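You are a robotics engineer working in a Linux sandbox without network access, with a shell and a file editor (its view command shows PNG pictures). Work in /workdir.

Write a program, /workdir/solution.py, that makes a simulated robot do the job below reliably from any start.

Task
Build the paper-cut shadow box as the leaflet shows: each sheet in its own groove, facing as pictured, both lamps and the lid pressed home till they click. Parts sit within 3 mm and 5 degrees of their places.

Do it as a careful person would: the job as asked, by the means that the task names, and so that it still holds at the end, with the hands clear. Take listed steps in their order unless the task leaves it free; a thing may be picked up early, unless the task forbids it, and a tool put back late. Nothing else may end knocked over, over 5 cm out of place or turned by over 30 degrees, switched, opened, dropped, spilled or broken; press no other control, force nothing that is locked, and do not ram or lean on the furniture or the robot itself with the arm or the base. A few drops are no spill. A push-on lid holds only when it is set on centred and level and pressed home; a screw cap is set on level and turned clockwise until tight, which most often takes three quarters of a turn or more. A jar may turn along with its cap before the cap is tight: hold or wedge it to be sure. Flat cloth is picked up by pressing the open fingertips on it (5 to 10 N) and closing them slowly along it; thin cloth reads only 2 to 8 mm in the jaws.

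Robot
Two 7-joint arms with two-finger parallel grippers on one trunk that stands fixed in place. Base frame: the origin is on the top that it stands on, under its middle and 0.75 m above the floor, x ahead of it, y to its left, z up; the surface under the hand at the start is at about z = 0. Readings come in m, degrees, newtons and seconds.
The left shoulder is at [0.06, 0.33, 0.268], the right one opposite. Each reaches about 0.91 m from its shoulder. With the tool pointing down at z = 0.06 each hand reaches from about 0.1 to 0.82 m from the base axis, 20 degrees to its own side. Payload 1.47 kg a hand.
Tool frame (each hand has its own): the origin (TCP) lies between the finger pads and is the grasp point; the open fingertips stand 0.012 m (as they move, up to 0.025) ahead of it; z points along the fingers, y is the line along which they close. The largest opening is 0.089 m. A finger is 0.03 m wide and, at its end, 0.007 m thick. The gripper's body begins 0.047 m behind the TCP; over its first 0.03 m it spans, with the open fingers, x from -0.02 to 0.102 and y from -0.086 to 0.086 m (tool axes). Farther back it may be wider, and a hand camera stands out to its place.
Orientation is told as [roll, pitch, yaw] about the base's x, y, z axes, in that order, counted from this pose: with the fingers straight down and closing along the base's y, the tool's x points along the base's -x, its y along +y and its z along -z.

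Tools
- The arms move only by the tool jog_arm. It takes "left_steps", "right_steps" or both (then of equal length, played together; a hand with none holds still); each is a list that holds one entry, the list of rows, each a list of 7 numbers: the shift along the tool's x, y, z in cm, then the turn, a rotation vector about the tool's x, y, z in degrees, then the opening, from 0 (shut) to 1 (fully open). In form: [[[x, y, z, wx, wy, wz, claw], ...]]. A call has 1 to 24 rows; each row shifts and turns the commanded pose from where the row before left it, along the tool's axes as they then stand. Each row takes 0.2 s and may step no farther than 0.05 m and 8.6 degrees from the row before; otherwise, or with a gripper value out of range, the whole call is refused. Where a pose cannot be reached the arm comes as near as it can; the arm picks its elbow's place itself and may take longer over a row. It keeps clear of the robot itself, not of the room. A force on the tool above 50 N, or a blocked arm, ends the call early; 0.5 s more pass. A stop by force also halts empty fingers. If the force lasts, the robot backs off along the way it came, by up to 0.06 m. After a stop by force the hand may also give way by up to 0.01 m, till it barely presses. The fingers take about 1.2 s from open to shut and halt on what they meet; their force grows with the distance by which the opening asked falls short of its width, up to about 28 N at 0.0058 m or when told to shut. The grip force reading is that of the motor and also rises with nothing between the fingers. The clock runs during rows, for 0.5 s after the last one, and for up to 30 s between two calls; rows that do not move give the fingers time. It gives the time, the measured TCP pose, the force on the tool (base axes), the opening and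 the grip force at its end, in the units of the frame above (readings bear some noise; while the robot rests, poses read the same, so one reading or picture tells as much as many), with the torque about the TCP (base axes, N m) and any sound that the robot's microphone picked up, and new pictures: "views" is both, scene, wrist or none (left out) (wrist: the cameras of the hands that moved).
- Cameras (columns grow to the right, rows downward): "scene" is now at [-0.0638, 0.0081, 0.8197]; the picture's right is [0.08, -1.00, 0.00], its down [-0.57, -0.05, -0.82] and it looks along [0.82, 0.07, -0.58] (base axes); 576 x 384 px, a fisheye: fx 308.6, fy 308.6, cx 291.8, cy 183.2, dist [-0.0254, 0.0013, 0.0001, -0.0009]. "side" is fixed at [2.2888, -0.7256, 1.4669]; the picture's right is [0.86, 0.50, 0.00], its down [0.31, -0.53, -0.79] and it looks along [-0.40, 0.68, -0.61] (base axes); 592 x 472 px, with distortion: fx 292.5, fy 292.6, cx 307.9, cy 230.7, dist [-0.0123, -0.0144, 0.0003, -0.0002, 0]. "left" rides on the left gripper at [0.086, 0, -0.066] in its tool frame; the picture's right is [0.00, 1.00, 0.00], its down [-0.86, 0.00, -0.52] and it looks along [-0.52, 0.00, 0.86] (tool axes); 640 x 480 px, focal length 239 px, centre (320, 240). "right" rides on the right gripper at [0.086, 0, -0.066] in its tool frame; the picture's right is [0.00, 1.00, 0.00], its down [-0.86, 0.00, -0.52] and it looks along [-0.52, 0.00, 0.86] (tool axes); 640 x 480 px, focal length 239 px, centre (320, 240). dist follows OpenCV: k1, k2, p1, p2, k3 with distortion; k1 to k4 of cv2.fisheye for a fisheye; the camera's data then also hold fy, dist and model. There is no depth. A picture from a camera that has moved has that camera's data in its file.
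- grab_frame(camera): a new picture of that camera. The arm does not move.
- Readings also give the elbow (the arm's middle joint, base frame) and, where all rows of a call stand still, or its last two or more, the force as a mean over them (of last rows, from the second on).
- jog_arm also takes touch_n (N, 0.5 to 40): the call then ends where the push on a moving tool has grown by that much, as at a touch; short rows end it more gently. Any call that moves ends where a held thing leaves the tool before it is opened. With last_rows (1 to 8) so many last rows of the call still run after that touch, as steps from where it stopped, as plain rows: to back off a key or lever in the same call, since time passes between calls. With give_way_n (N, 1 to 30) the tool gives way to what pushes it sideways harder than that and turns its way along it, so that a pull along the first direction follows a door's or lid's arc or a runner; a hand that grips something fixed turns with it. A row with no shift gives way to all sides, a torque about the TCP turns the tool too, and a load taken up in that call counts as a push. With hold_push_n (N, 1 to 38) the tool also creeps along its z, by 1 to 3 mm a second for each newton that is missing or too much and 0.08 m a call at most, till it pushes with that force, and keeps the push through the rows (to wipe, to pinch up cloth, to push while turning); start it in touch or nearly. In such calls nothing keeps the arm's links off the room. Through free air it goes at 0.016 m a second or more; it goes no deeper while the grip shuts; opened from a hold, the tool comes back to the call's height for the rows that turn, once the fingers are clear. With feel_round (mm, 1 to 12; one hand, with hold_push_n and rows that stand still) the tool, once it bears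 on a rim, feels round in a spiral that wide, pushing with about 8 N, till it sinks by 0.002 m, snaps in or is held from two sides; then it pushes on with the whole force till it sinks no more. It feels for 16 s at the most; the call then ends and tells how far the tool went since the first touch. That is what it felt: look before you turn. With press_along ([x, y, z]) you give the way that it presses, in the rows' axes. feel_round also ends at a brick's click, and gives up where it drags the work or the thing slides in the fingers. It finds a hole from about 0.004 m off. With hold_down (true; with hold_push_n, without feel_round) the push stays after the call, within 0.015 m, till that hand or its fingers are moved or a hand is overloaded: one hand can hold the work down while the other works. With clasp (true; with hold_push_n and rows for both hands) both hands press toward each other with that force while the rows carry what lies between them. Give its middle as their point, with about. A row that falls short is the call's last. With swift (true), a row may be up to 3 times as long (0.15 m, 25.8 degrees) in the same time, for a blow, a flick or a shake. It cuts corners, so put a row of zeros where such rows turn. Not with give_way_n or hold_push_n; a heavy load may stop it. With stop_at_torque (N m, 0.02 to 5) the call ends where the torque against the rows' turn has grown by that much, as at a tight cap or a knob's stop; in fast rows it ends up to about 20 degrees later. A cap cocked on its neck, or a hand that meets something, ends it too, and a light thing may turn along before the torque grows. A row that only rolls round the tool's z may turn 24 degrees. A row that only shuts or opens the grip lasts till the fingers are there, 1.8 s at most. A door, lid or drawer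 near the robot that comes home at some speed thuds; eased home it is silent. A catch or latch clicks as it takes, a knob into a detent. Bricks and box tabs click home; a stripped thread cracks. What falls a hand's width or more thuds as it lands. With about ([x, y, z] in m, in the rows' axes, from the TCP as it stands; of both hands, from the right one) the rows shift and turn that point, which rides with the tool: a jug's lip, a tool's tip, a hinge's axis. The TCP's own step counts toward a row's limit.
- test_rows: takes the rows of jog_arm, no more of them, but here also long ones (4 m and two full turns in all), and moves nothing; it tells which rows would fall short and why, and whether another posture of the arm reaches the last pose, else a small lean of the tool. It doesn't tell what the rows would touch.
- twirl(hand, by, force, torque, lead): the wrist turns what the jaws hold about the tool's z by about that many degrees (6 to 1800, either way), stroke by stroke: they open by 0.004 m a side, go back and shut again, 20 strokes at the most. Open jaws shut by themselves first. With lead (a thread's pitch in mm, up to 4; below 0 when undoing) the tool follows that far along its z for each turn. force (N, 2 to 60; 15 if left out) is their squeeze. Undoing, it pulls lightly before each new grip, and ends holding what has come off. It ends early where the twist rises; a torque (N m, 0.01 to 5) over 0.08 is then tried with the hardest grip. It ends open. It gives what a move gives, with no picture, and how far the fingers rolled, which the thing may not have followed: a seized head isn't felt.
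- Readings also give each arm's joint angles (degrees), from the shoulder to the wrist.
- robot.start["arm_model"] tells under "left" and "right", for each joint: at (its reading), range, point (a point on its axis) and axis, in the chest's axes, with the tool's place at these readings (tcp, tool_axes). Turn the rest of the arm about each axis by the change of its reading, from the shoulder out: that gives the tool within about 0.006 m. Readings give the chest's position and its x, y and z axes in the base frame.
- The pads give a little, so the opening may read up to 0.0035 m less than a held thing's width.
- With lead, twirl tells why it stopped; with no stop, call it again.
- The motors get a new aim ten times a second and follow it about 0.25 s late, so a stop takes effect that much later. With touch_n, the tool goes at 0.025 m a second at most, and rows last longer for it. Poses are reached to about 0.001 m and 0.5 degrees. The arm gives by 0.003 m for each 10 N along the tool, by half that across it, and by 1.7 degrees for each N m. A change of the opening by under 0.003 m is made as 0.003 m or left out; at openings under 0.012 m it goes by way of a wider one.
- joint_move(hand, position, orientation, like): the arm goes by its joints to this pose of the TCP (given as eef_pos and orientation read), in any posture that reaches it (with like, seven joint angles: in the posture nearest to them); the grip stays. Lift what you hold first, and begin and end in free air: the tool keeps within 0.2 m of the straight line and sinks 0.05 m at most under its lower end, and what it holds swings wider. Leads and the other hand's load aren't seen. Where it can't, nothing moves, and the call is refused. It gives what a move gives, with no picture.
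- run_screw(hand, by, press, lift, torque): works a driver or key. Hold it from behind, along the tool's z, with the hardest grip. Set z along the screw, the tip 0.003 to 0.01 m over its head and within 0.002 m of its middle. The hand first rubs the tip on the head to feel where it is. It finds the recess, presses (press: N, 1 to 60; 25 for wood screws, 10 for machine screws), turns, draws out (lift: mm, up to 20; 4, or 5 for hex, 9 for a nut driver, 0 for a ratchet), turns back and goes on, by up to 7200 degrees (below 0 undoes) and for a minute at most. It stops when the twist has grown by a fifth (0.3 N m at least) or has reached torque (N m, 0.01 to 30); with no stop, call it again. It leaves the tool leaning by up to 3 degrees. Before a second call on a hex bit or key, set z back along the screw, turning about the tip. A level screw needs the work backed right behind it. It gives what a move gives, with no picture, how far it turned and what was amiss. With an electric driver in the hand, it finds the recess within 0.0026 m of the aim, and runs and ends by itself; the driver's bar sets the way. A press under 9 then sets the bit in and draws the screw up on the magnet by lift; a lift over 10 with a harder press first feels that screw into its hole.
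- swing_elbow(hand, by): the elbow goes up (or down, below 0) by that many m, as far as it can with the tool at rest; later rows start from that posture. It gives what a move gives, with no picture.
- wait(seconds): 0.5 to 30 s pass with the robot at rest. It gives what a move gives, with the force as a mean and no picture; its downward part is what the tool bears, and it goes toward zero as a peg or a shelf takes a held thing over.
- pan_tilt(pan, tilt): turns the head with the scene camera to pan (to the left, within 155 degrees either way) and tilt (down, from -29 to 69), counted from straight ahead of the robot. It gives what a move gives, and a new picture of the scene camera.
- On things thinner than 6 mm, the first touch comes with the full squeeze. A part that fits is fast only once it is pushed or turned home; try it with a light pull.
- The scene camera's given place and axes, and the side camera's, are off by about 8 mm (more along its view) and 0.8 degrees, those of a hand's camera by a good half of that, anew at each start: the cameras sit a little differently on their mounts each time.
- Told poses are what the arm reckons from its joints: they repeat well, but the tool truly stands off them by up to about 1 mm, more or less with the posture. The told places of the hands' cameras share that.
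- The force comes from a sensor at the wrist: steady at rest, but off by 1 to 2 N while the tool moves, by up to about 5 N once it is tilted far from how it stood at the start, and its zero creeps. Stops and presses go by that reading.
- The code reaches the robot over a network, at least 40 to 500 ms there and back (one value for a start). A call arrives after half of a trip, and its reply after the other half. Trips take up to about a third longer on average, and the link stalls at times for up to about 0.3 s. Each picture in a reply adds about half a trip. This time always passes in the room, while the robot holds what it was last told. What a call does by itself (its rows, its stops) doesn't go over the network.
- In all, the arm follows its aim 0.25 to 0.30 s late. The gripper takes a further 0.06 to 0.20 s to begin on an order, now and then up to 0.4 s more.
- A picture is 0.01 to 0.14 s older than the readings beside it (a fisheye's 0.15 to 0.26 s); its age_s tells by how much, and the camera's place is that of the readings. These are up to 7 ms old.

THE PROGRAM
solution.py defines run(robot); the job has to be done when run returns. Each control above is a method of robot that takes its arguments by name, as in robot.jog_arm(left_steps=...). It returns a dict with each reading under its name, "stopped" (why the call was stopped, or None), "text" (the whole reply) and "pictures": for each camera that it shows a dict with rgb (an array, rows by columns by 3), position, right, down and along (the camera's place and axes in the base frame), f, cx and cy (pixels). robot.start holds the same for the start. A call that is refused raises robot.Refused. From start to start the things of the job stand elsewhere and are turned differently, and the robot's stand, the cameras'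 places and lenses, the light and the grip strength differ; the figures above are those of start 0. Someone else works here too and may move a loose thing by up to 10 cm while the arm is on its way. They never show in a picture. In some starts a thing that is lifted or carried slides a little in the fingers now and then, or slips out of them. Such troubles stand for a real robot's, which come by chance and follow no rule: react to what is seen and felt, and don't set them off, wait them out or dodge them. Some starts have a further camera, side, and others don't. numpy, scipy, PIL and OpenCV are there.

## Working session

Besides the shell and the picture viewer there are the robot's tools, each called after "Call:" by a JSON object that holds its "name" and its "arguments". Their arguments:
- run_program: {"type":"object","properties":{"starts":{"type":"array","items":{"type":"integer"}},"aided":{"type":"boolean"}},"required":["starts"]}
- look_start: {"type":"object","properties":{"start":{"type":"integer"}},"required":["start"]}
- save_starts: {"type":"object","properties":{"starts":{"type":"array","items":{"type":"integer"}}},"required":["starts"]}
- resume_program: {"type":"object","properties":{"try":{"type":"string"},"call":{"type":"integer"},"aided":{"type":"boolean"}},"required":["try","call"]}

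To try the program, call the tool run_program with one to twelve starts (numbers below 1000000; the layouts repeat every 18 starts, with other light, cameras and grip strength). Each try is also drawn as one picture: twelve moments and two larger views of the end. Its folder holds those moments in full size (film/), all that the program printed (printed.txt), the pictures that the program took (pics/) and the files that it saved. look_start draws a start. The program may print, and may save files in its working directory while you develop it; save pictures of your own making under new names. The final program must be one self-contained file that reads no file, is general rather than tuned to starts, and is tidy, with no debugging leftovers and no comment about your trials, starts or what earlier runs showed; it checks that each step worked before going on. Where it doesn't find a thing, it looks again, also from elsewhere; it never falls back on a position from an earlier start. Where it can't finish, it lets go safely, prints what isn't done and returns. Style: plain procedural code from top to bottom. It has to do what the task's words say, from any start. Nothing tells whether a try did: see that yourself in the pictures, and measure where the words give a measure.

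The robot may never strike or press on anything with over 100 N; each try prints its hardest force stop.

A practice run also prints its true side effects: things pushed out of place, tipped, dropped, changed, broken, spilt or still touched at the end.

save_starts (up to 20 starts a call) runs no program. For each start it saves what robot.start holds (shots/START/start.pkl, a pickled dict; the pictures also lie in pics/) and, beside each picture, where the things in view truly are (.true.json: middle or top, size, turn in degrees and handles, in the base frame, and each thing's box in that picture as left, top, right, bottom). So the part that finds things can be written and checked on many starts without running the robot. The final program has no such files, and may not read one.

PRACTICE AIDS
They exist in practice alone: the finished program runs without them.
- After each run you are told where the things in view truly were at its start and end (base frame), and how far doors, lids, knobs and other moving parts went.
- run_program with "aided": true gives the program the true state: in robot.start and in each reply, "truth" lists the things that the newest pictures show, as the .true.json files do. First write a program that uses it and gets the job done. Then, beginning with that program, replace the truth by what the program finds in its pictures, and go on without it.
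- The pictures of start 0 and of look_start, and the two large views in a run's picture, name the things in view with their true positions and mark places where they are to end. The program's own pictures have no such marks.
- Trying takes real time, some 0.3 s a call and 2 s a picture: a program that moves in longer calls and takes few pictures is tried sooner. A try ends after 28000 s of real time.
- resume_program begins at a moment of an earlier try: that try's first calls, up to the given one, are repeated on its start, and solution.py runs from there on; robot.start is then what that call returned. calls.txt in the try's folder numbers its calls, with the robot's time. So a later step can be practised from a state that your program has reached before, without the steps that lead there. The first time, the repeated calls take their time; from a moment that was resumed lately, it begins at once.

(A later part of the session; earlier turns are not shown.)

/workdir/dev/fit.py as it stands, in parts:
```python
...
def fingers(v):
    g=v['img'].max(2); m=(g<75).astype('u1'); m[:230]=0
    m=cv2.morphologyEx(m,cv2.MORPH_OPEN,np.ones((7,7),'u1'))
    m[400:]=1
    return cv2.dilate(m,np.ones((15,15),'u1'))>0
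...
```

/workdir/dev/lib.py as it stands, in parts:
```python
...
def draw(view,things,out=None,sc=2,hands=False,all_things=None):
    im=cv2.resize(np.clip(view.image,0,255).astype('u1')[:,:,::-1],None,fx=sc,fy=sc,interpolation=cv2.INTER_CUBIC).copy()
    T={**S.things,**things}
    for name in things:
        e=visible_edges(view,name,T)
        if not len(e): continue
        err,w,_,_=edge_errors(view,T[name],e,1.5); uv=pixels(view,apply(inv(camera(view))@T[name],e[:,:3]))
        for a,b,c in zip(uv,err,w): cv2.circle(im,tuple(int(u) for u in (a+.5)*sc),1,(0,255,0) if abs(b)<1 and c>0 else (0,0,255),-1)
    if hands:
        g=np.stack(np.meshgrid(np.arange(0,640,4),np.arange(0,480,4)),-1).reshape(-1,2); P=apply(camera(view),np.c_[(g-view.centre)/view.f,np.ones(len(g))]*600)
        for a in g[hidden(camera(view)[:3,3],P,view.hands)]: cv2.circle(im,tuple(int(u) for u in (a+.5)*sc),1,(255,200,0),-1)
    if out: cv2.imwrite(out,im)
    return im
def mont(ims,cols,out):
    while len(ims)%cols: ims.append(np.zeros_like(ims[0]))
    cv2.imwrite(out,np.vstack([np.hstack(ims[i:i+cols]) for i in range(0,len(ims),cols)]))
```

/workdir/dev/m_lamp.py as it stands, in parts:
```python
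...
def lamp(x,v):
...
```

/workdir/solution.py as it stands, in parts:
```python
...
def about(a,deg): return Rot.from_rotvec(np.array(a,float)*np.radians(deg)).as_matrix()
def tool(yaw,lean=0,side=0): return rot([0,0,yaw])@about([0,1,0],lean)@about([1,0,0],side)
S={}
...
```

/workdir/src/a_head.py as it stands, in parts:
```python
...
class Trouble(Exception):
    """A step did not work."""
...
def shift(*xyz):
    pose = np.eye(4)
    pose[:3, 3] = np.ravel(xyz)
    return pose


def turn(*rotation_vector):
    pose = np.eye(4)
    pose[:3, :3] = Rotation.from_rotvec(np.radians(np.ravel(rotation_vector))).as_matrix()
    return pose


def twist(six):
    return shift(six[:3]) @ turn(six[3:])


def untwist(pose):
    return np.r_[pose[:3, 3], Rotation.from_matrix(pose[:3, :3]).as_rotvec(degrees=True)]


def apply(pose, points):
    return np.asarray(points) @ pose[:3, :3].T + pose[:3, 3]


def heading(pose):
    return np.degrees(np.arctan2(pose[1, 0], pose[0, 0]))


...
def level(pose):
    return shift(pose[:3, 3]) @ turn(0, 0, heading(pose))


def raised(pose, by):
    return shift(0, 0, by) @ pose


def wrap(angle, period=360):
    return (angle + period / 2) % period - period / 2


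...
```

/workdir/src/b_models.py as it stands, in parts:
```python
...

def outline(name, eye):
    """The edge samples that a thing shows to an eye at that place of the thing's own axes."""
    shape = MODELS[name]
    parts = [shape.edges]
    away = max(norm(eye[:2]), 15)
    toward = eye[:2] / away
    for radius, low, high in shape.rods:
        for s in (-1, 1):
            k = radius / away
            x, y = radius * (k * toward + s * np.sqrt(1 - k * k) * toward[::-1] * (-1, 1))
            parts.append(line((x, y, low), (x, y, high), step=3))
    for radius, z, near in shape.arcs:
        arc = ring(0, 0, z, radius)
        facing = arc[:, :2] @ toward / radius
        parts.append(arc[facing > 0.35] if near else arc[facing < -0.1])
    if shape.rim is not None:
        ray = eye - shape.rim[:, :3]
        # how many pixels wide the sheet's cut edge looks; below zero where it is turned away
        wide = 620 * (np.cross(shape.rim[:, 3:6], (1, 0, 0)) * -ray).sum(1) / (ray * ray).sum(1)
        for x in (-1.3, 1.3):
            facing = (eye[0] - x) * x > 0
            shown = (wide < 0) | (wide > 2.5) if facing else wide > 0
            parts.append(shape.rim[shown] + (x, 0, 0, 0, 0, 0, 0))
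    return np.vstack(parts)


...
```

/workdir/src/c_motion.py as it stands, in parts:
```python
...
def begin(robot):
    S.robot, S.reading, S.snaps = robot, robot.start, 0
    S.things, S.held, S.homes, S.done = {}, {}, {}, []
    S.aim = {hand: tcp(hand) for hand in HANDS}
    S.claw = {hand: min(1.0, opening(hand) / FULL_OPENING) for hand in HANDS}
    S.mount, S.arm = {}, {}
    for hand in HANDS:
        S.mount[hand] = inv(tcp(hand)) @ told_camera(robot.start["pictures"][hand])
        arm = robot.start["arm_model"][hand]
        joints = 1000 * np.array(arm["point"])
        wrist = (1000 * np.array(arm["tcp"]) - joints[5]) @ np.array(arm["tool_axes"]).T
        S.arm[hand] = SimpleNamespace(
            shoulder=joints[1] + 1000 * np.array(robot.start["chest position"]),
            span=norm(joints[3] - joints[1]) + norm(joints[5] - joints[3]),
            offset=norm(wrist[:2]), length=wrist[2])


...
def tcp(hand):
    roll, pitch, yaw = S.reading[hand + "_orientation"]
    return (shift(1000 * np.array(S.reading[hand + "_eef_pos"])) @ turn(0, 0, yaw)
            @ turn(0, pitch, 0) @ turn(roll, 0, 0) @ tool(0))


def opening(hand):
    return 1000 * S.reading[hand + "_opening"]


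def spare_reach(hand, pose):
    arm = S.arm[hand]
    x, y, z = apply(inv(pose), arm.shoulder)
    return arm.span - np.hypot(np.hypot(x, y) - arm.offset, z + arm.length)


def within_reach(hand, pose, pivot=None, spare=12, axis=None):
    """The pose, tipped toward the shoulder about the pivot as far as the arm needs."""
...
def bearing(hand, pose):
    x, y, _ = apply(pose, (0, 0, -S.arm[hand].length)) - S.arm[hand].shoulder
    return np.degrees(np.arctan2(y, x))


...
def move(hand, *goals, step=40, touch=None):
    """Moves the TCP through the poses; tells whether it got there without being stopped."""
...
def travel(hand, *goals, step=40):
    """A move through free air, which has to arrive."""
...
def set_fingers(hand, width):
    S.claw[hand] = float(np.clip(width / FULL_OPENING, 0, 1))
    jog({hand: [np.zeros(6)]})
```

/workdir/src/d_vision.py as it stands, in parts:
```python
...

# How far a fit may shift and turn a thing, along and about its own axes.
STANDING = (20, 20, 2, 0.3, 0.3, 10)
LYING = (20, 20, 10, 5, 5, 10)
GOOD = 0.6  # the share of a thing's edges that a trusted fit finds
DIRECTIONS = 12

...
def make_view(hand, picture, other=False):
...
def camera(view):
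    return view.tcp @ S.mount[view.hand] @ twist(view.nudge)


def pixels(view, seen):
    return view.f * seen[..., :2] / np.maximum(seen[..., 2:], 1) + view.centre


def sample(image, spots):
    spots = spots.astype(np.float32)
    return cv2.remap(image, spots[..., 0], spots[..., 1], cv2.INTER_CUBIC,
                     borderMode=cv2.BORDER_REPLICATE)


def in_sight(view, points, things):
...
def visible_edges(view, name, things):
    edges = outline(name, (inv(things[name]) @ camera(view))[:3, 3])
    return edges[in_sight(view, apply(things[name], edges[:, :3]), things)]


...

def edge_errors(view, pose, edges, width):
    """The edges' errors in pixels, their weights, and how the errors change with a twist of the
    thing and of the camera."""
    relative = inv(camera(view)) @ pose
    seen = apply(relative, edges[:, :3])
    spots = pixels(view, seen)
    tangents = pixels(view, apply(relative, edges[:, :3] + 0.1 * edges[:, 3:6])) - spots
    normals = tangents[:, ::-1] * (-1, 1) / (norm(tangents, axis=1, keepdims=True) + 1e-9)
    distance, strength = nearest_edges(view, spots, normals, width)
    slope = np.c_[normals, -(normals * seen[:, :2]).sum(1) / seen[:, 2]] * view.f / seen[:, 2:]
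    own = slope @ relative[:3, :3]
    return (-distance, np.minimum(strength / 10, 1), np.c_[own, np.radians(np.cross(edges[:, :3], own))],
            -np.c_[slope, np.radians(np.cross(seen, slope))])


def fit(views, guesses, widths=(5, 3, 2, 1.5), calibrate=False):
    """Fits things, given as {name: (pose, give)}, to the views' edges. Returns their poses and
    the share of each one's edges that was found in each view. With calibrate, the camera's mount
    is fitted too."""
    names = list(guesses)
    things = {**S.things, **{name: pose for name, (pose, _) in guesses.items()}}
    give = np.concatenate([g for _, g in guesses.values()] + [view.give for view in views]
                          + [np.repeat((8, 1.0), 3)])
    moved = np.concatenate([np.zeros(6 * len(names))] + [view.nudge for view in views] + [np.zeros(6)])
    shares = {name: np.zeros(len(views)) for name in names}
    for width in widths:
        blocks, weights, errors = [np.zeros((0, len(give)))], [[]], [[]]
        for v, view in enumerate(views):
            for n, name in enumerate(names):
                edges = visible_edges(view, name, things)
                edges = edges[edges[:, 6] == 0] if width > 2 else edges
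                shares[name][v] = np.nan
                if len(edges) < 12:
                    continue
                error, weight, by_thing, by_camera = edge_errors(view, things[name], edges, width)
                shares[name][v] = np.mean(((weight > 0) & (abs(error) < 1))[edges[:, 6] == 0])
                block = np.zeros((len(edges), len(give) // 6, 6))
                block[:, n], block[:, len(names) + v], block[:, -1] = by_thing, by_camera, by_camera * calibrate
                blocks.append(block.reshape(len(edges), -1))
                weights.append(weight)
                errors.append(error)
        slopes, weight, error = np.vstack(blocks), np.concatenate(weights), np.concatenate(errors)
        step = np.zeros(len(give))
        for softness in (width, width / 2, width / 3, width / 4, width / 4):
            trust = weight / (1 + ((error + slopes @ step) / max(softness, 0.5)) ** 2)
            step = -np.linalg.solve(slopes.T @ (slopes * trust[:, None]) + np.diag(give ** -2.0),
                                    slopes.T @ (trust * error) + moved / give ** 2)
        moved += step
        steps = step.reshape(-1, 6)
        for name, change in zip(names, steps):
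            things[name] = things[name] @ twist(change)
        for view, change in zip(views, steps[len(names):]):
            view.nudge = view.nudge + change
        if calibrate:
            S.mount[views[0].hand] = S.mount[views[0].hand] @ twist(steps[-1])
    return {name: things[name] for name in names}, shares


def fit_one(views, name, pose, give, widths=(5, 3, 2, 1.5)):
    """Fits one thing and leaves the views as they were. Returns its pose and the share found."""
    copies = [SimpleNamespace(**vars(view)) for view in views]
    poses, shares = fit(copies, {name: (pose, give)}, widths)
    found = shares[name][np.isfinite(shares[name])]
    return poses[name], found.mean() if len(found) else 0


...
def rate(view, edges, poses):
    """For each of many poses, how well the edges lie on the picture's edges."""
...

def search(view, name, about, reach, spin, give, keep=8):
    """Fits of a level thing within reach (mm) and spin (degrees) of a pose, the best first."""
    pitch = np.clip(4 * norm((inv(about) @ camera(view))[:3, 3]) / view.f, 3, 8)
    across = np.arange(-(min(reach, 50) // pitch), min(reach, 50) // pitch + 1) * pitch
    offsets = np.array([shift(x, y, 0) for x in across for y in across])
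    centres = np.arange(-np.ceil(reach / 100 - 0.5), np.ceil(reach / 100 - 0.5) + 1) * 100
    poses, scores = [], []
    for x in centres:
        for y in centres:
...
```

```bash
cd /workdir; python - <<'E'
import re
p='src/d_vision.py'; s=open(p).read()
s=s.replace('''# How far a fit may shift and turn a thing, along and about its own axes.
STANDING = (20, 20, 2, 0.3, 0.3, 10)
LYING = (20, 20, 10, 5, 5, 10)
GOOD = 0.6  # the share of a thing's edges that a trusted fit finds
''','''# How far a fit may shift and turn a thing, along and about its own axes (if held, the tool's).
STANDING = (20, 20, 2, 0.3, 0.3, 10)
LYING = (20, 20, 10, 5, 5, 10)
SLOTTED = (1.5, 6, 0.5, 0.3, 1.5, 1.5)
IN_HAND = (8, 0.5, 8, 0.6, 8, 0.6)
FAIR, SURE = 0.6, 0.8  # the share of a thing's edges that a fit finds
''')
s=s.replace('''def edge_errors(view, pose, edges, width):
    """The edges' errors in pixels, their weights, and how the errors change with a twist of the
    thing and of the camera."""''','''def edge_errors(view, pose, pivot, edges, width):
    """The edges' errors in pixels, their weights, and how the errors change with a twist of the
    thing (about the pivot) and of the camera."""''')
s=s.replace('''    own = slope @ relative[:3, :3]
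    return (-distance, np.minimum(strength / 10, 1), np.c_[own, np.radians(np.cross(edges[:, :3], own))],
''','''    own, lever = slope @ (relative @ pivot)[:3, :3], apply(inv(pivot), edges[:, :3])
    return (-distance, np.minimum(strength / 10, 1), np.c_[own, np.radians(np.cross(lever, own))],
''')
s=s.replace('''    shares = {name: np.zeros(len(views)) for name in names}
''','''    shares = {name: np.zeros(len(views)) for name in names}
    pivots = {name: np.eye(4) for name in names}
    pivots.update({name: inv(grip) for name, grip, _ in S.held.values()})
''')
s=s.replace('''edge_errors(view, things[name], edges, width)''','''edge_errors(
                    view, things[name], pivots[name], edges, width)''')
s=s.replace('''things[name] = things[name] @ twist(change)''','''things[name] = things[name] @ pivots[name] @ twist(change) @ inv(pivots[name])''')
i=s.index('def search(')
s=s[:i]+'''def spread(about, reach, spin, pitch=6):
    """Batches of level poses within reach (mm) and spin (degrees) of a pose."""
    across = np.arange(-(min(reach, 50) // pitch), min(reach, 50) // pitch + 1) * pitch
    offsets = np.array([shift(x, y, 0) for x in across for y in across])
    centres = np.arange(-np.ceil(reach / 100 - 0.5), np.ceil(reach / 100 - 0.5) + 1) * 100
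    return [offsets @ shift(x, y, 0) @ level(about) @ turn(0, 0, yaw) for x in centres
            for y in centres for yaw in np.arange(-(spin // 6), spin // 6 + 1) * 6]


def slides(hand):
    """Batches of the poses to which the held thing may have slid between the fingers."""
    offsets = np.array([shift(x, 0, z) for x in range(-12, 13, 3) for z in range(-12, 13, 3)])
    return [tcp(hand) @ offsets @ turn(0, angle, 0) @ S.held[hand][1] for angle in range(-24, 25, 3)]


def search(views, name, batches, give, keep=6):
    """Fits that start from the likeliest of many poses, the best fit first. The poses of a batch
    lie so close together that they show the same edges."""
    poses, scores = [], []
    for batch in batches:
        rating = np.zeros(len(batch))
        for view in views:
            edges = visible_edges(view, name, {name: batch[len(batch) // 2]})
            edges = edges[edges[:, 6] == 0]
            if len(edges) >= 20:
                rating += rate(view, edges[::len(edges) // 70 + 1], batch) * len(edges) ** 0.25
        best = np.argsort(-rating)[:3]
        poses += list(batch[best])
        scores += list(rating[best])
    picks = []
    for i in np.argsort(scores)[::-1]:
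        gaps = [untwist(inv(pose) @ poses[i]) for pose in picks]
        if all(norm(gap[:3]) > 8 or norm(gap[3:]) > 8 for gap in gaps):
            picks.append(poses[i])
        if len(picks) == keep:
            break
    fits = [fit_one(views, name, pose, give, (7, 5, 3, 2, 1.5)) for pose in picks]
    return sorted(fits, key=lambda found: -found[1])


'''
open(p,'w').write(s)
s=open('dev/lib.py').read().replace("edge_errors(view,T[name],e,1.5)","edge_errors(view,T[name],np.eye(4),e,1.5)")
open('dev/lib.py','w').write(s)
E
cat > src/e_find.py <<'E'
# ---------------------------------------------------------------- finding the things

HIGH = 330  # with the TCP this high, the fingers are clear of all that stands on the table
MIDDLE = (570, 0, 70)  # of the table's part in front of the robot


def vantage(hand, target, yaw, lean, distance):
    """A pose from which the hand's camera has the target in plain view."""
    pose = (shift(target) @ tool(yaw, lean) @ turn(0, -15, 0) @ shift(0, 0, -distance)
            @ turn(0, 15, 0) @ inv(shift(CAMERA)))
    return within_reach(hand, pose, np.array(target))


def go_over(hand, goal, height=HIGH):
    """Up to that height, across, and down to the goal."""
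    ends = [within_reach(hand, raised(pose, height - pose[2, 3])) if pose[2, 3] < height else pose
            for pose in (S.aim[hand], goal)]
    travel(hand, *ends, goal)


def park(hand):
    side = 1 if hand == "left" else -1
    go_over(hand, shift(450, 370 * side, HIGH) @ tool(90 * side))


def place(name, pose):
    """Notes where a thing is; the parts in the frame go with it."""
    S.things[name] = pose
    if name == "frame":
        S.things.update({part: pose @ HOMES[part] for part in S.done})
    for hand, (held, _, width) in S.held.items():
        if held == name:
            S.held[hand] = name, inv(tcp(hand)) @ pose, width


def spot(views, name, give, batches=None):
    """Finds a thing where it was or, if it was moved, nearby; tells whether it did."""
    pose, share = fit_one(views, name, S.things[name], give)
    if share < SURE:
        near = search(views, name, batches or spread(S.things[name], 130, 24), give)[0]
        if near[1] > share + 0.03:
            pose, share = near
    if share >= FAIR:
        place(name, pose)
    return share >= FAIR


def seek(hand, name, about, reach, spin, give):
    """Searches widely for a thing, from one place after another, and confirms it from a second."""
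    target = (*about[:2, 3], 70)
    yaws = (0, 90, 180) if hand == "left" else (-90, -180, 0)
    candidate = None
    for distance, yaw in [(distance, yaw) for distance in (440, 360) for yaw in yaws]:
        go_over(hand, vantage(hand, target, yaw, 0, distance))
        views = look(hand)
        pose, share = search(views, name, spread(about, reach, spin), give, 10)[0]
        if share > SURE or share > FAIR and candidate is not None and norm(
                (pose - candidate)[:3, 3]) < 15:
            return place(name, pose)
        candidate = pose if share > FAIR else candidate
    raise Trouble(f"the {name} is nowhere to be seen")


def calibrate(hand, attitudes):
    """Looks at the frame from several sides to find how the camera sits on the hand."""
    for _ in range(3):
        views = []
        for yaw, lean in attitudes:
            go_over(hand, vantage(hand, apply(S.things["frame"], (0, 0, 70)), yaw, lean, 340))
            view, = look(hand)
            before = S.things["frame"]
            pose, share = search([view], "frame", spread(before, 130, 24), LYING)[0]
            if share < FAIR:
                continue
            if norm((pose - before)[:3, 3]) > 20:
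                place("frame", level(pose))
                views = []
            view.nudge = untwist(inv(camera(view)) @ S.things["frame"] @ inv(pose) @ camera(view))
            views.append(view)
        mount = S.mount[hand]
        poses, shares = fit(views, {"frame": (S.things["frame"], LYING)}, (3, 3, 3, 2, 2, 1.5, 1.5), True)
        if len(views) >= 4 and min(shares["frame"]) > FAIR and max(
                norm(view.nudge[:3]) for view in views) < 1.5:
            place("frame", poses["frame"])
            return views
        S.mount[hand] = mount
    raise Trouble("the pictures of the frame do not agree")


def colour(views, points, things):
    seen = [sample(view.image, pixels(view, apply(inv(camera(view)), points))[None])[0][
        in_sight(view, points, things)] for view in views]
    return np.median(np.vstack(seen), 0)


def colour_gap(a, b):
    gap = np.log(np.add(a, 15) / np.add(b, 15))
    return norm(gap - 0.7 * gap.mean())


def find_sheets(views):
    """Finds the rack and tells its sheets apart by their colours."""
    frame = S.things["frame"]
    rack, share = search(views[:2], "filled rack", spread(frame @ shift(0, -250, 0), 130, 24), STANDING)[0]
    if share < FAIR:
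        seek("right", "filled rack", frame, 350, 90, STANDING)
        rack, views = S.things.pop("filled rack"), look("right")
    rack, _ = fit_one(views, "filled rack", rack, STANDING)
    place("rack", rack)
    slots = [rack @ shift(x, 0, 0) for x in SLOTS]
    border = [(0, y, SHEET_HEIGHT - 5) for y in range(-60, 61, 5)]
    colours = [colour(views, apply(slot, border), {"frame": frame}) for slot in slots]
    gaps = [[colour_gap(seen, known) for seen in colours] for known, _ in SHEETS.values()]
    for name, slot in zip(SHEETS, linear_sum_assignment(gaps)[1]):
        place(name, slots[slot])


def find_lamps(views):
    frame = S.things["frame"]
    found = search(views, LAMPS[0], spread(frame @ shift(-100, 200, 0), 150, 0, 4), STANDING, 12)
    lamps = []
    for pose, share in found:
        if share > FAIR and all(norm((pose - lamp)[:3, 3]) > 20 for lamp in lamps):
            lamps.append(pose)
    if len(lamps) < 2:
        raise Trouble("the two lamps are nowhere to be seen")
    for name, pose in zip(LAMPS, sorted(lamps[:2], key=lambda lamp: lamp[1, 3])):
        place(name, pose)


def survey():
    for hand in HANDS:
        set_fingers(hand, FULL_OPENING)
    park("right")
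    seek("left", "frame", shift(*MIDDLE[:2], 12), 250, 180, LYING)
    left = calibrate("left", ((0, -20), (45, 15), (120, 0), (180, 20), (270, 10)))
    go_over("left", vantage("left", apply(S.things["frame"], (-100, 200, 50)), 150, 10, 340))
    find_lamps(left[-2:] + look("left"))
    park("left")
    right = calibrate("right", ((-10, -10), (-60, 35), (-120, 0), (-180, 15), (-90, 10)))
    go_over("right", vantage("right", apply(S.things["frame"], (0, -250, 50)), -90, 10, 340))
    find_sheets(look("right") + right[::-1])
    seek("left", "lid", S.things["frame"] @ shift(0, 250, 0), 250, 90, LYING)


E
cat > src/f_job.py <<'E'
# ---------------------------------------------------------------- handling the parts

def take(hand, name, pose, thickness):
    """Goes straight down to the pose and grips."""
    if not move(hand, pose, step=5, touch=5):
        move(hand, raised(tcp(hand), 40))
        raise Trouble("the fingers met something on the way to it")
    width = opening(hand)
    set_fingers(hand, 0)
    jog({hand: [np.zeros(6)] * 2})
    if not 0.6 * thickness < opening(hand) < thickness + 2:
        set_fingers(hand, width)
        move(hand, raised(pose, 40))
        raise Trouble("the fingers did not get it")
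    grip = inv(tcp(hand)) @ S.things[name]
    S.held[hand] = name, grip, opening(hand)


def holding(hand, pose):
    """The pose of the TCP that puts the held thing at that pose."""
    return pose @ inv(S.held[hand][1])


def release(hand, width):
    name, _, _ = S.held.pop(hand)
    set_fingers(hand, width)
    jog({hand: [np.zeros(6)] * 2})


def inspect(hand, *watchers):
    """Finds the frame and the held part anew."""
    name = S.held[hand][0]
    views = look(hand, *watchers)
    if not spot(views, "frame", STANDING):
        raise Trouble("the frame is not to be seen")
    if not spot(views, name, IN_HAND, slides(hand)):
        raise Trouble("it is not to be seen between the fingers")
    poses, _ = fit(views, {"frame": (S.things["frame"], STANDING), name: (S.things[name], IN_HAND)},
                   (3, 2, 1.5, 1.5))
    for thing, pose in poses.items():
        place(thing, pose)


def line_up(hand, goal, tolerance, *watchers):
    """Brings the held part to a goal in the frame's axes, by sight."""
    name = S.held[hand][0]
    for _ in range(5):
        travel(hand, within_reach(hand, holding(hand, S.things["frame"] @ goal), spare=3))
        inspect(hand, *watchers)
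        miss = untwist(inv(S.things["frame"] @ goal) @ S.things[name])
        if norm(miss[:2]) < tolerance and abs(miss[2]) < 3 and norm(miss[3:]) < 2 * tolerance:
            return


def press_home(hand, name, height):
    """Presses on a seated part's top with the shut fingertips, ever harder, till it clicks."""
    top = S.things[name] @ shift(0, 0, height + FINGERTIP)
    pose = shift(top[:3, 3]) @ tool(heading(tcp(hand)) + 180)
    travel(hand, raised(pose, 8))
    set_fingers(hand, 0)
    move(hand, raised(pose, -4), step=2, touch=3)
    snaps = S.snaps
    for force in (12, 18, 24, 31, 38):
        jog({hand: [np.zeros(6)] * 8}, hold_push_n=force, give_way_n=2)
        if S.snaps > snaps:
            break
    jog({hand: [(0, 0, -1, 0, 0, 0)] * 5 + [np.zeros(6)]})
    S.aim[hand] = tcp(hand)
    if S.snaps == snaps:
        raise Trouble("it did not click")


def watch_from_side():
    frame = S.things["frame"]
    set_fingers("right", FULL_OPENING)
    go_over("right", within_reach("right", frame @ shift(-20, -250, 200) @ tool(-90, 65)), 260)


def watch_from_behind():
    frame = S.things["frame"]
    set_fingers("left", FULL_OPENING)
    go_over("left", frame @ shift(-240, 0, 320) @ tool(0, -30) @ inv(shift(CAMERA)))


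def set_lamp(name):
    hand, home = "left", HOMES[name]
    watch_from_side()
    if hand not in S.held:
        grasp = shift(0, 0, LAMP_HEIGHT - 4) @ tool(180)
        set_fingers(hand, 45)
        go_over(hand, raised(S.things[name] @ grasp, 50), 220)
        if not spot(look(hand), name, STANDING):
            raise Trouble("it is not where it was")
        travel(hand, raised(S.things[name] @ grasp, 35))
        take(hand, name, S.things[name] @ grasp, 21)
    over = raised(home, FRAME_TOP)
    go_over(hand, within_reach(hand, holding(hand, S.things["frame"] @ over)), 240)
    line_up(hand, over, 3, "right")
    move(hand, holding(hand, S.things["frame"] @ raised(home, 30)), step=5, touch=4)
    line_up(hand, raised(home, 18), 0.8)
    move(hand, holding(hand, S.things["frame"] @ raised(home, -2)), step=2, touch=5)
    if (inv(S.things["frame"] @ home) @ S.things[name])[2, 3] > 5:
        raise Trouble("its peg missed the socket")
    release(hand, 27)
    press_home(hand, name, LAMP_HEIGHT)


def sheet_grasp(name):
    """The TCP in a sheet's axes, leaning no more than the arm needs to reach the groove."""
    for lean in (25, 30, 35, 40, 45):
        grasp = shift(0, 0, SHEET_HEIGHT - 14) @ tool(-90, lean) @ shift(0, 0, -FINGERTIP)
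        if spare_reach("right", S.things["frame"] @ raised(HOMES[name], FRAME_TOP) @ grasp) > 12:
            break
    return grasp


def set_sheet(name):
    hand, home = "right", HOMES[name]
    over = raised(home, FRAME_TOP - FRAME_FLOOR + 8)
    if hand not in S.held:
        grasp = sheet_grasp(name)
        set_fingers(hand, 20)
        go_over(hand, within_reach(hand, raised(S.things[name] @ grasp, 50)), 220)
        watch_from_behind()
        if not spot(look(hand), name, SLOTTED, spread(S.things[name], 20, 0, 3)):
            raise Trouble("it is not where it was")
        tip = apply(S.things[name] @ grasp, (0, 0, FINGERTIP))
        pose = within_reach(hand, S.things[name] @ grasp, tip, 6, S.things[name][:3, 1])
        travel(hand, within_reach(hand, raised(pose, 30), spare=3))
        take(hand, name, pose, 2.6)
        lifted = raised(S.aim[hand], FRAME_TOP + 12)
        beside = holding(hand, S.things["frame"] @ shift(0, -220, 4) @ over)
        travel(hand, within_reach(hand, raised(S.aim[hand], 35), spare=3), within_reach(hand, lifted),
               within_reach(hand, beside))
    for _ in range(5):
        line_up(hand, over, 0.6, "left")
        if move(hand, holding(hand, S.things["frame"] @ raised(over, -22)), step=2, touch=2.5):
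            break
    else:
        raise Trouble("it does not enter its groove")
    seated = holding(hand, S.things["frame"] @ home)
    knuckle = apply(inv(S.things["frame"] @ home) @ seated, [(x, 0, FINGERTIP - 17) for x in (-16, 16)])
    last = raised(seated, max(2, SHEET_HEIGHT + 4 - knuckle[:, 2].min()))
    if not move(hand, last, step=5, touch=4):
        raise Trouble("it sticks in its groove")
    release(hand, 6)
    travel(hand, raised(last, 20), within_reach(hand, raised(last, 60)), step=15)


def set_lid(name):
    hand, home = "left", HOMES[name]
    watch_from_side()
    if hand not in S.held:
        set_fingers(hand, 55)
        away = (S.things[name] - S.things["frame"])[:2, 3]
        yaw = np.degrees(np.arctan2(away[1], away[0])) + 180
        go_over(hand, vantage(hand, apply(S.things[name], (0, 0, 14)), yaw, 0, 250), 240)
        if not spot(look(hand), name, LYING):
            raise Trouble("it is not where it was")
        grasp = shift(0, 0, LID_HEIGHT + 1) @ tool(yaw - heading(S.things[name]))
        travel(hand, raised(S.things[name] @ grasp, 60))
        spot(look(hand), name, LYING)
        travel(hand, raised(S.things[name] @ grasp, 35))
        take(hand, name, S.things[name] @ grasp, 26)
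    over = raised(home, LID_SKIRT + 12)
    ends = [holding(hand, S.things["frame"] @ over @ turn(0, 0, flip)) for flip in (0, 180)]
    if abs(wrap(heading(ends[0]) - bearing(hand, ends[0]) - 45)) > 90:
        place(name, S.things[name] @ turn(0, 0, 180))
    go_over(hand, within_reach(hand, holding(hand, S.things["frame"] @ over)), 205)
    line_up(hand, over, 1, "right")
    move(hand, holding(hand, S.things["frame"] @ raised(home, -2)), step=2, touch=4)
    if (inv(S.things["frame"] @ home) @ S.things[name])[2, 3] > 4:
        raise Trouble("it sits on the frame's rim")
    release(hand, 45)
    press_home(hand, name, LID_HEIGHT)


def run(robot):
    begin(robot)
    try:
        survey()
        for name in HOMES:
            step = set_lamp if name in LAMPS else set_sheet if name in SHEETS else set_lid
            step(name)
            S.done.append(name)
            place("frame", S.things["frame"])
    except (Trouble, robot.Refused) as trouble:
        print("Stopped:", trouble)
    missing = [name for name in HOMES if name not in S.done]
    print("Not done: " + ", ".join(missing) if missing else "The shadow box is built.")
    if not missing:
        for hand in HANDS:
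            park(hand)
E
python - <<'E'
p='/workdir/src/b_models.py'; s=open(p).read()
s=s.replace('''

def outline(name, eye):''','''
# Where each part belongs in the frame's axes, in the leaflet's order.
HOMES = {**{name: shift(*socket, FRAME_FLOOR) for name, socket in zip(LAMPS, SOCKETS)},
         **{name: shift(x, 0, FRAME_FLOOR) for name, x in zip(SHEETS, GROOVES)},
         "lid": shift(0, 0, FRAME_TOP - LID_SKIRT)}


def outline(name, eye):''')
open(p,'w').write(s)
p='/workdir/src/c_motion.py'; s=open(p).read()
s=s.replace("S.things, S.held, S.homes, S.done = {}, {}, {}, []","S.things, S.held, S.done = {}, {}, []")
open(p,'w').write(s)
E
cat > dev/hooks.py <<'E'


# ======== development hooks
import pickle as _pk, time as _tm, traceback as _tb
np.set_printoptions(precision=1,suppress=True,linewidth=220)
_D=SimpleNamespace(n=0,truth={},calls=0)
def _short(n): return n.split()[0]
def _log(*a): print(f"[{S.reading['clock']:.0f}]",*a)
def _state():
    return {k:v for k,v in vars(S).items() if k not in('robot','reading')}
_look=look
def look(*hands):
    v=_look(*hands); _D.n+=1
    for h in hands: cv2.imwrite(f'v{_D.n:03d}{h[0]}.png',S.reading['pictures'][h]['rgb'][:,:,::-1])
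    _pk.dump({'hands':hands,'r':{k:x for k,x in S.reading.items() if k!='pictures'},'pics':{h:{k:x for k,x in S.reading['pictures'][h].items() if k!='rgb'} for h in hands},'S':_state()},open(f'v{_D.n:03d}.pkl','wb'))
    return v
_spot=spot
def spot(views,name,*a,**k):
    b=S.things[name]; t=_tm.process_time(); ok=_spot(views,name,*a,**k)
    _,sh=fit([SimpleNamespace(**vars(v)) for v in views],{name:(S.things[name],(.01,)*6)},(1.5,1.5))
    _log(f'  v{_D.n} spot',_short(name),ok,(100*sh[name]).round(),'moved',untwist(inv(b)@S.things[name]),f'{_tm.process_time()-t:.1f}s'); return ok
_inspect=inspect
def inspect(hand,*w):
    _inspect(hand,*w); n=S.held[hand][0]
    _log('  rel home',untwist(inv(S.things['frame']@HOMES[n])@S.things[n]),'frame',untwist(S.things['frame']))
_jog=jog
def jog(rows,**o):
    r=_jog(rows,**o); h=list(rows)[0]; _D.calls+=1
    ex=[l[:150] for l in S.reading['text'].split('\n') if not l.startswith(('left_','right_','clock','chest','head','left joints','right joints')) and 'picture' not in l and l.strip()]
    if r or ex or 'hold_push_n' in o: _log('  jog',h[0],o,tcp(h)[:3,3],'F',S.reading[h+'_ft_force'],'T',S.reading[h+'_wrist_torque'],'op',round(opening(h),1),ex)
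    return r
def _wrap(fn):
    f=globals()[fn]
    def g(*a,**k):
        _log(fn,*[x for x in a if isinstance(x,str)])
        try: return f(*a,**k)
        except Trouble as e: _log('  TROUBLE in',fn,':',e); raise
    globals()[fn]=g
for _f in ('set_lamp','set_sheet','set_lid','seek'): _wrap(_f)
_cal=calibrate
def calibrate(hand,*a):
    m=S.mount[hand]; v=_cal(hand,*a); _log('calibrated',hand,untwist(inv(m)@S.mount[hand]),'nudges',np.array([norm(x.nudge[:3]) for x in v]),'frame',untwist(S.things['frame'])); return v
_survey=survey
def survey():
    _survey()
    for n,p in S.things.items(): _log('  ',n,untwist(p))
E
cat > dev/build.sh <<'E'
#!/bin/bash
cd /workdir; if [ "$1" = final ]; then cat src/*.py > solution.py; else cat src/*.py dev/hooks.py $1 > solution.py; fi; python -m pyflakes solution.py 2>/dev/null | head; python -c "import ast;ast.parse(open('solution.py').read())"; wc -l solution.py
E
chmod +x dev/build.sh; dev/build.sh
```

```text
991 solution.py
```

Call:
{"name": "run_program", "arguments": {"starts": [27], "aided": true}}

```text
start 27: the program ran to its end; ended at 186 s after 92 calls; force stops 0; side effects: none; picture: runs/012_start27/film.png
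truly, at the start (base frame, m): grooved frame middle [0.51, 0.051, 0.074], turned 93.0 degrees; gold-edged pane middle [0.559, -0.187, 0.067], turned 93.0 degrees; black fir cutout middle [0.469, -0.192, 0.067], turned 93.0 degrees; blue boat cutout middle [0.649, -0.182, 0.067], turned 93.0 degrees; green hill cutout middle [0.424, -0.195, 0.067], turned 93.0 degrees; purple mountain cutout middle [0.604, -0.184, 0.067], turned 93.0 degrees; orange sunset cutout middle [0.514, -0.19, 0.067], turned 93.0 degrees; white diffuser middle [0.379, -0.197, 0.067], turned 93.0 degrees; battery lamp middle [0.379, 0.233, 0.061], turned 93.0 degrees; battery lamp middle [0.374, 0.323, 0.061], turned 93.0 degrees; oak lid middle [0.546, 0.288, 0.031], turned 93.0 degrees; leaflet middle [0.178, -0.014, 0.133], turned 86.0 degrees; shadow box board middle [0.5, 0.05, 0.021], turned 93.0 degrees
truly, at the end (base frame, m): grooved frame middle [0.51, 0.051, 0.074], turned 93.0 degrees; gold-edged pane middle [0.559, -0.187, 0.067], turned 93.0 degrees; black fir cutout middle [0.469, -0.192, 0.067], turned 93.0 degrees; blue boat cutout middle [0.649, -0.182, 0.067], turned 93.0 degrees; green hill cutout middle [0.424, -0.195, 0.067], turned 93.0 degrees; purple mountain cutout middle [0.604, -0.184, 0.067], turned 93.0 degrees; orange sunset cutout middle [0.514, -0.19, 0.067], turned 93.0 degrees; white diffuser middle [0.381, -0.197, 0.067], turned 93.0 degrees; battery lamp middle [0.468, 0.012, 0.073], turned 95.0 degrees; battery lamp middle [0.464, 0.084, 0.073], turned 93.0 degrees; oak lid middle [0.546, 0.288, 0.031], turned 93.0 degrees; leaflet middle [0.178, -0.014, 0.133], turned 86.0 degrees; shadow box board middle [0.5, 0.05, 0.021], turned 93.0 degrees
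 far along as th"]
[118]   jog l {'hold_push_n': 12, 'give_way_n': 2} [469.   11.4 146.5] F [-0.8, 1.3, 11.6] T [0.03, 0.08, 0.0] op 0.0 ['heard: snap']
[120] set_lamp second lamp
[128]   v18 spot second True [88.] moved [-0.2  1.   1.5 -0.1 -0.   0. ] 0.0s
[139]   v19 spot frame True [88. nan] moved [ 0.  -0.7  0.5 -0.   0.  -0.1] 0.0s
[139]   v19 spot second True [79. nan] moved [ 0.2 -0.4 -1.7 -0.  -1.1  0. ] 0.0s
[139]   rel home [  0.3  -0.2 123.    0.3  -0.2   0.1] frame [510.5  49.5  10.9  -0.3  -0.1   3.3]
[146]   v20 spot frame True [82.] moved [ 0.5  0.4  0.1 -0.1 -0.   0.1] 0.0s
[146]   v20 spot second True [88.] moved [ 0.7 -0.3  0.8 -0.  -0.1 -0. ] 0.0s
[146]   rel home [ 1.   0.5 18.4 -0.  -0.3  0.1] frame [511.   49.9  11.   -0.4  -0.1   3.4]
[148]   v21 spot frame True [85.] moved [-0.1 -0.3 -0.2  0.  -0.   0. ] 0.0s
[148]   v21 spot second True [87.] moved [-0.1  0.2 -0.2  0.1  0.   0. ] 0.0s
[148]   rel home [ 0.3 -0.4 18.3  0.   0.2  0.1] frame [510.9  49.6  10.7  -0.4  -0.1   3.4]
[151]   jog l {'touch_n': 5} [464.5  84.4 117.5] F [0.2, 0.4, 0.8] T [-0.02, 0.04, 0.01] op 20.7 ["stopped in row 11 (left hand): the force on the tool changed by as much as was asked; the commanded pose now lies on the row's line, as far along as t"]
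[158]   jog l {'touch_n': 3} [465.8  83.5 147.8] F [0.0, 0.2, 0.6] T [-0.04, 0.01, 0.01] op 0.0 ["stopped in row 7 (left hand): the force on the tool changed by as much as was asked; the commanded pose now lies on the row's line, as far along as th"]
[160]   jog l {'hold_push_n': 12, 'give_way_n': 2} [467.6  82.6 147.7] F [-0.9, 0.7, 12.1] T [0.03, 0.09, 0.01] op 0.0 []
[162]   jog l {'hold_push_n': 18, 'give_way_n': 2} [469.2  81.  147.4] F [-0.3, 0.2, 18.3] T [0.06, 0.15, 0.01] op 0.0 []
[165]   jog l {'hold_push_n': 24, 'give_way_n': 2} [466.7  83.  146.4] F [-2.3, 2.2, 24.6] T [0.06, 0.19, 0.0] op 0.0 ['heard: snap']
[166] set_sheet white diffuser
[181]   v22 spot white True [96.] moved [-16.9  22.9   0.1   0.1   0.    0.1] 0.1s
[184]   jog r {'touch_n': 5} [ 362.6 -186.1  138.4] F [0.1, -0.3, 0.5] T [0.03, 0.01, -0.01] op 19.9 ["stopped in row 6 (right hand): the force on the tool changed by as much as was asked; the commanded pose now lies on the row's line, as far along as t"]
[186]   TROUBLE in set_sheet : the fingers met something on the way to it
Stopped: the fingers met something on the way to it
Not done: white diffuser, orange sunset, purple mountain, green hill, blue boat, black fir, gold pane, lid
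```

```bash
cd /workdir; cut -c1-230 runs/012_start27/printed.txt | head -60; cat runs/012_start27/printed.txt | grep -m1 "commanded pose"; ls runs/012_start27 | tr '\n' ' '
```

```text
[5] seek left frame
[33] calibrated left [ 3.   0.4  2.2 -0.4 -0.4  0.4] nudges [0.2 0.1 0.1 0.1 0.1] frame [510.9  49.   10.9  -0.3  -0.    3.2]
[66] calibrated right [ 4.9 -0.  -6.6 -0.1 -0.   0.6] nudges [0.1 0.  0.1 0.1 0.1] frame [510.7  50.2  11.2  -0.1  -0.    3.2]
[70] seek left lid
[75]    frame [510.7  50.2  11.2  -0.1  -0.    3.2]
[75]    first lamp [379.9 231.6  10.1  -0.2  -0.1   3.2]
[75]    second lamp [374.8 321.5   9.8  -0.1  -0.    3.2]
[75]    rack [ 514.1 -190.4   11.7   -0.2   -0.     3.2]
[75]    white diffuser [ 379.3 -198.    11.7   -0.2   -0.     3.2]
[75]    orange sunset [ 514.1 -190.4   11.7   -0.2   -0.     3.2]
[75]    purple mountain [ 604.  -185.3   11.8   -0.2   -0.     3.2]
[75]    green hill [ 424.3 -195.5   11.7   -0.2   -0.     3.2]
[75]    blue boat [ 648.9 -182.8   11.8   -0.2   -0.     3.2]
[75]    black fir [ 469.2 -193.    11.7   -0.2   -0.     3.2]
[75]    gold pane [ 559.  -187.9   11.8   -0.2   -0.     3.2]
[75]    lid [544.2 286.2  17.    0.2   2.2   3.2]
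[75] set_lamp first lamp
[89]   v15 spot first True [91.] moved [-0.1  0.7  0.8 -0.  -0.   0. ] 0.0s
[100]   v16 spot frame True [90. nan] moved [-0.2 -1.  -0.8 -0.2  0.   0. ] 0.0s
[100]   v16 spot first True [79. nan] moved [-0.2  0.  -0.6  0.3 -0.2 -0. ] 0.0s
[100]   rel home [  0.3   0.9 123.5   0.4  -0.3  -0.1] frame [510.6  49.1  10.4  -0.4  -0.    3.3]
[106]   v17 spot frame True [84.] moved [-0.   1.   0.   0.1 -0.   0.1] 0.0s
[106]   v17 spot first True [86.] moved [ 0.5 -0.3  0.6  0.1  0.2 -0. ] 0.0s
[106]   rel home [-0.1 -0.7 19.4 -0.1  0.3 -0.2] frame [510.5  50.2  10.4  -0.3  -0.1   3.4]
[109]   jog l {'touch_n': 5} [467.5  12.4 117.4] F [0.7, 0.4, 0.5] T [-0.01, -0.06, 0.01] op 20.7 ["stopped in row 11 (left hand): the force on the tool changed by as much as was asked; the commanded pose now lies on the row's lin
[116]   jog l {'touch_n': 3} [468.4  11.4 147.9] F [0.2, 0.0, 0.5] T [-0.01, 0.04, 0.01] op 0.0 ["stopped in row 7 (left hand): the force on the tool changed by as much as was asked; the commanded pose now lies on the row's line, 
[118]   jog l {'hold_push_n': 12, 'give_way_n': 2} [469.   11.4 146.5] F [-0.8, 1.3, 11.6] T [0.03, 0.08, 0.0] op 0.0 ['heard: snap']
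[120] set_lamp second lamp
[128]   v18 spot second True [88.] moved [-0.2  1.   1.5 -0.1 -0.   0. ] 0.0s
[139]   v19 spot frame True [88. nan] moved [ 0.  -0.7  0.5 -0.   0.  -0.1] 0.0s
[139]   v19 spot second True [79. nan] moved [ 0.2 -0.4 -1.7 -0.  -1.1  0. ] 0.0s
[139]   rel home [  0.3  -0.2 123.    0.3  -0.2   0.1] frame [510.5  49.5  10.9  -0.3  -0.1   3.3]
[146]   v20 spot frame True [82.] moved [ 0.5  0.4  0.1 -0.1 -0.   0.1] 0.0s
[146]   v20 spot second True [88.] moved [ 0.7 -0.3  0.8 -0.  -0.1 -0. ] 0.0s
[146]   rel home [ 1.   0.5 18.4 -0.  -0.3  0.1] frame [511.   49.9  11.   -0.4  -0.1   3.4]
[148]   v21 spot frame True [85.] moved [-0.1 -0.3 -0.2  0.  -0.   0. ] 0.0s
[148]   v21 spot second True [87.] moved [-0.1  0.2 -0.2  0.1  0.   0. ] 0.0s
[148]   rel home [ 0.3 -0.4 18.3  0.   0.2  0.1] frame [510.9  49.6  10.7  -0.4  -0.1   3.4]
[151]   jog l {'touch_n': 5} [464.5  84.4 117.5] F [0.2, 0.4, 0.8] T [-0.02, 0.04, 0.01] op 20.7 ["stopped in row 11 (left hand): the force on the tool changed by as much as was asked; the commanded pose now lies on the row's line
[158]   jog l {'touch_n': 3} [465.8  83.5 147.8] F [0.0, 0.2, 0.6] T [-0.04, 0.01, 0.01] op 0.0 ["stopped in row 7 (left hand): the force on the tool changed by as much as was asked; the commanded pose now lies on the row's line, 
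[160]   jog l {'hold_push_n': 12, 'give_way_n': 2} [467.6  82.6 147.7] F [-0.9, 0.7, 12.1] T [0.03, 0.09, 0.01] op 0.0 []
[162]   jog l {'hold_push_n': 18, 'give_way_n': 2} [469.2  81.  147.4] F [-0.3, 0.2, 18.3] T [0.06, 0.15, 0.01] op 0.0 []
[165]   jog l {'hold_push_n': 24, 'give_way_n': 2} [466.7  83.  146.4] F [-2.3, 2.2, 24.6] T [0.06, 0.19, 0.0] op 0.0 ['heard: snap']
[166] set_sheet white diffuser
[181]   v22 spot white True [96.] moved [-16.9  22.9   0.1   0.1   0.    0.1] 0.1s
[184]   jog r {'touch_n': 5} [ 362.6 -186.1  138.4] F [0.1, -0.3, 0.5] T [0.03, 0.01, -0.01] op 19.9 ["stopped in row 6 (right hand): the force on the tool changed by as much as was asked; the commanded pose now lies on the row's 
[186]   TROUBLE in set_sheet : the fingers met something on the way to it
Stopped: the fingers met something on the way to it
Not done: white diffuser, orange sunset, purple mountain, green hill, blue boat, black fir, gold pane, lid
[109]   jog l {'touch_n': 5} [467.5  12.4 117.4] F [0.7, 0.4, 0.5] T [-0.01, -0.06, 0.01] op 20.7 ["stopped in row 11 (left hand): the force on the tool changed by as much as was asked; the commanded pose now lies on the row's line, as far along as t"]
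calls.txt film film.png pics printed.txt solution.py v001.pkl v001l.png v002.pkl v002l.png v003.pkl v003l.png v004.pkl v004l.png v005.pkl v005l.png v006.pkl v006l.png v007.pkl v007l.png v008.pkl v008r.png v009.pkl v009r.png v010.pkl v010r.png v011.pkl v011r.png v012.pkl v012r.png v013.pkl v013r.png v014.pkl v014l.png v015.pkl v015l.png v016.pkl v016l.png v016r.png v017.pkl v017l.png v018.pkl v018l.png v019.pkl v019l.png v019r.png v020.pkl v020l.png v021.pkl v021l.png v022.pkl v022r.png 
```

```bash
cd /workdir; cat >> dev/lib.py <<'E'

def load(run,n):
    """Restores the state at look n of a run; returns its views."""
    run=run if '/' in run else glob.glob(f'/workdir/runs/{run}*')[0]
    d=pickle.load(open(f'{run}/v{n:03d}.pkl','rb')); vars(S).update(d['S']); S.reading=d['r']
    return [make_view(h,{**d['pics'][h],'rgb':cv2.imread(f'{run}/v{n:03d}{h[0]}.png')[:,:,::-1]},h!=d['hands'][0]) for h in d['hands']]
E
cat > dev/show.py <<'E'
from lib import *
# usage: show.py run scale cols n1 n2 ...
run=sys.argv[1]; sc=float(sys.argv[2]); ims=[]
for n in sys.argv[4:]:
    for v in load(run,int(n)):
        im=draw(v,dict(S.things),sc=sc); cv2.putText(im,f'{n}{v.hand[0]}',(5,25),0,.8,(0,0,255),2); ims.append(im)
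mont(ims,int(sys.argv[3]),'/workdir/view/a.png')
E
cd dev; python show.py 012 1.4 2 16 22 13; python - <<'E'
from lib import *
v=load('012',16); print(untwist(S.mount['right']),untwist(S.mount['left']))
E
```

```text
[ 89.39   4.27 -72.1  -24.56 -24.54  88.11] [ 84.54   2.98 -64.88 -24.54 -25.05  88.  ]
```

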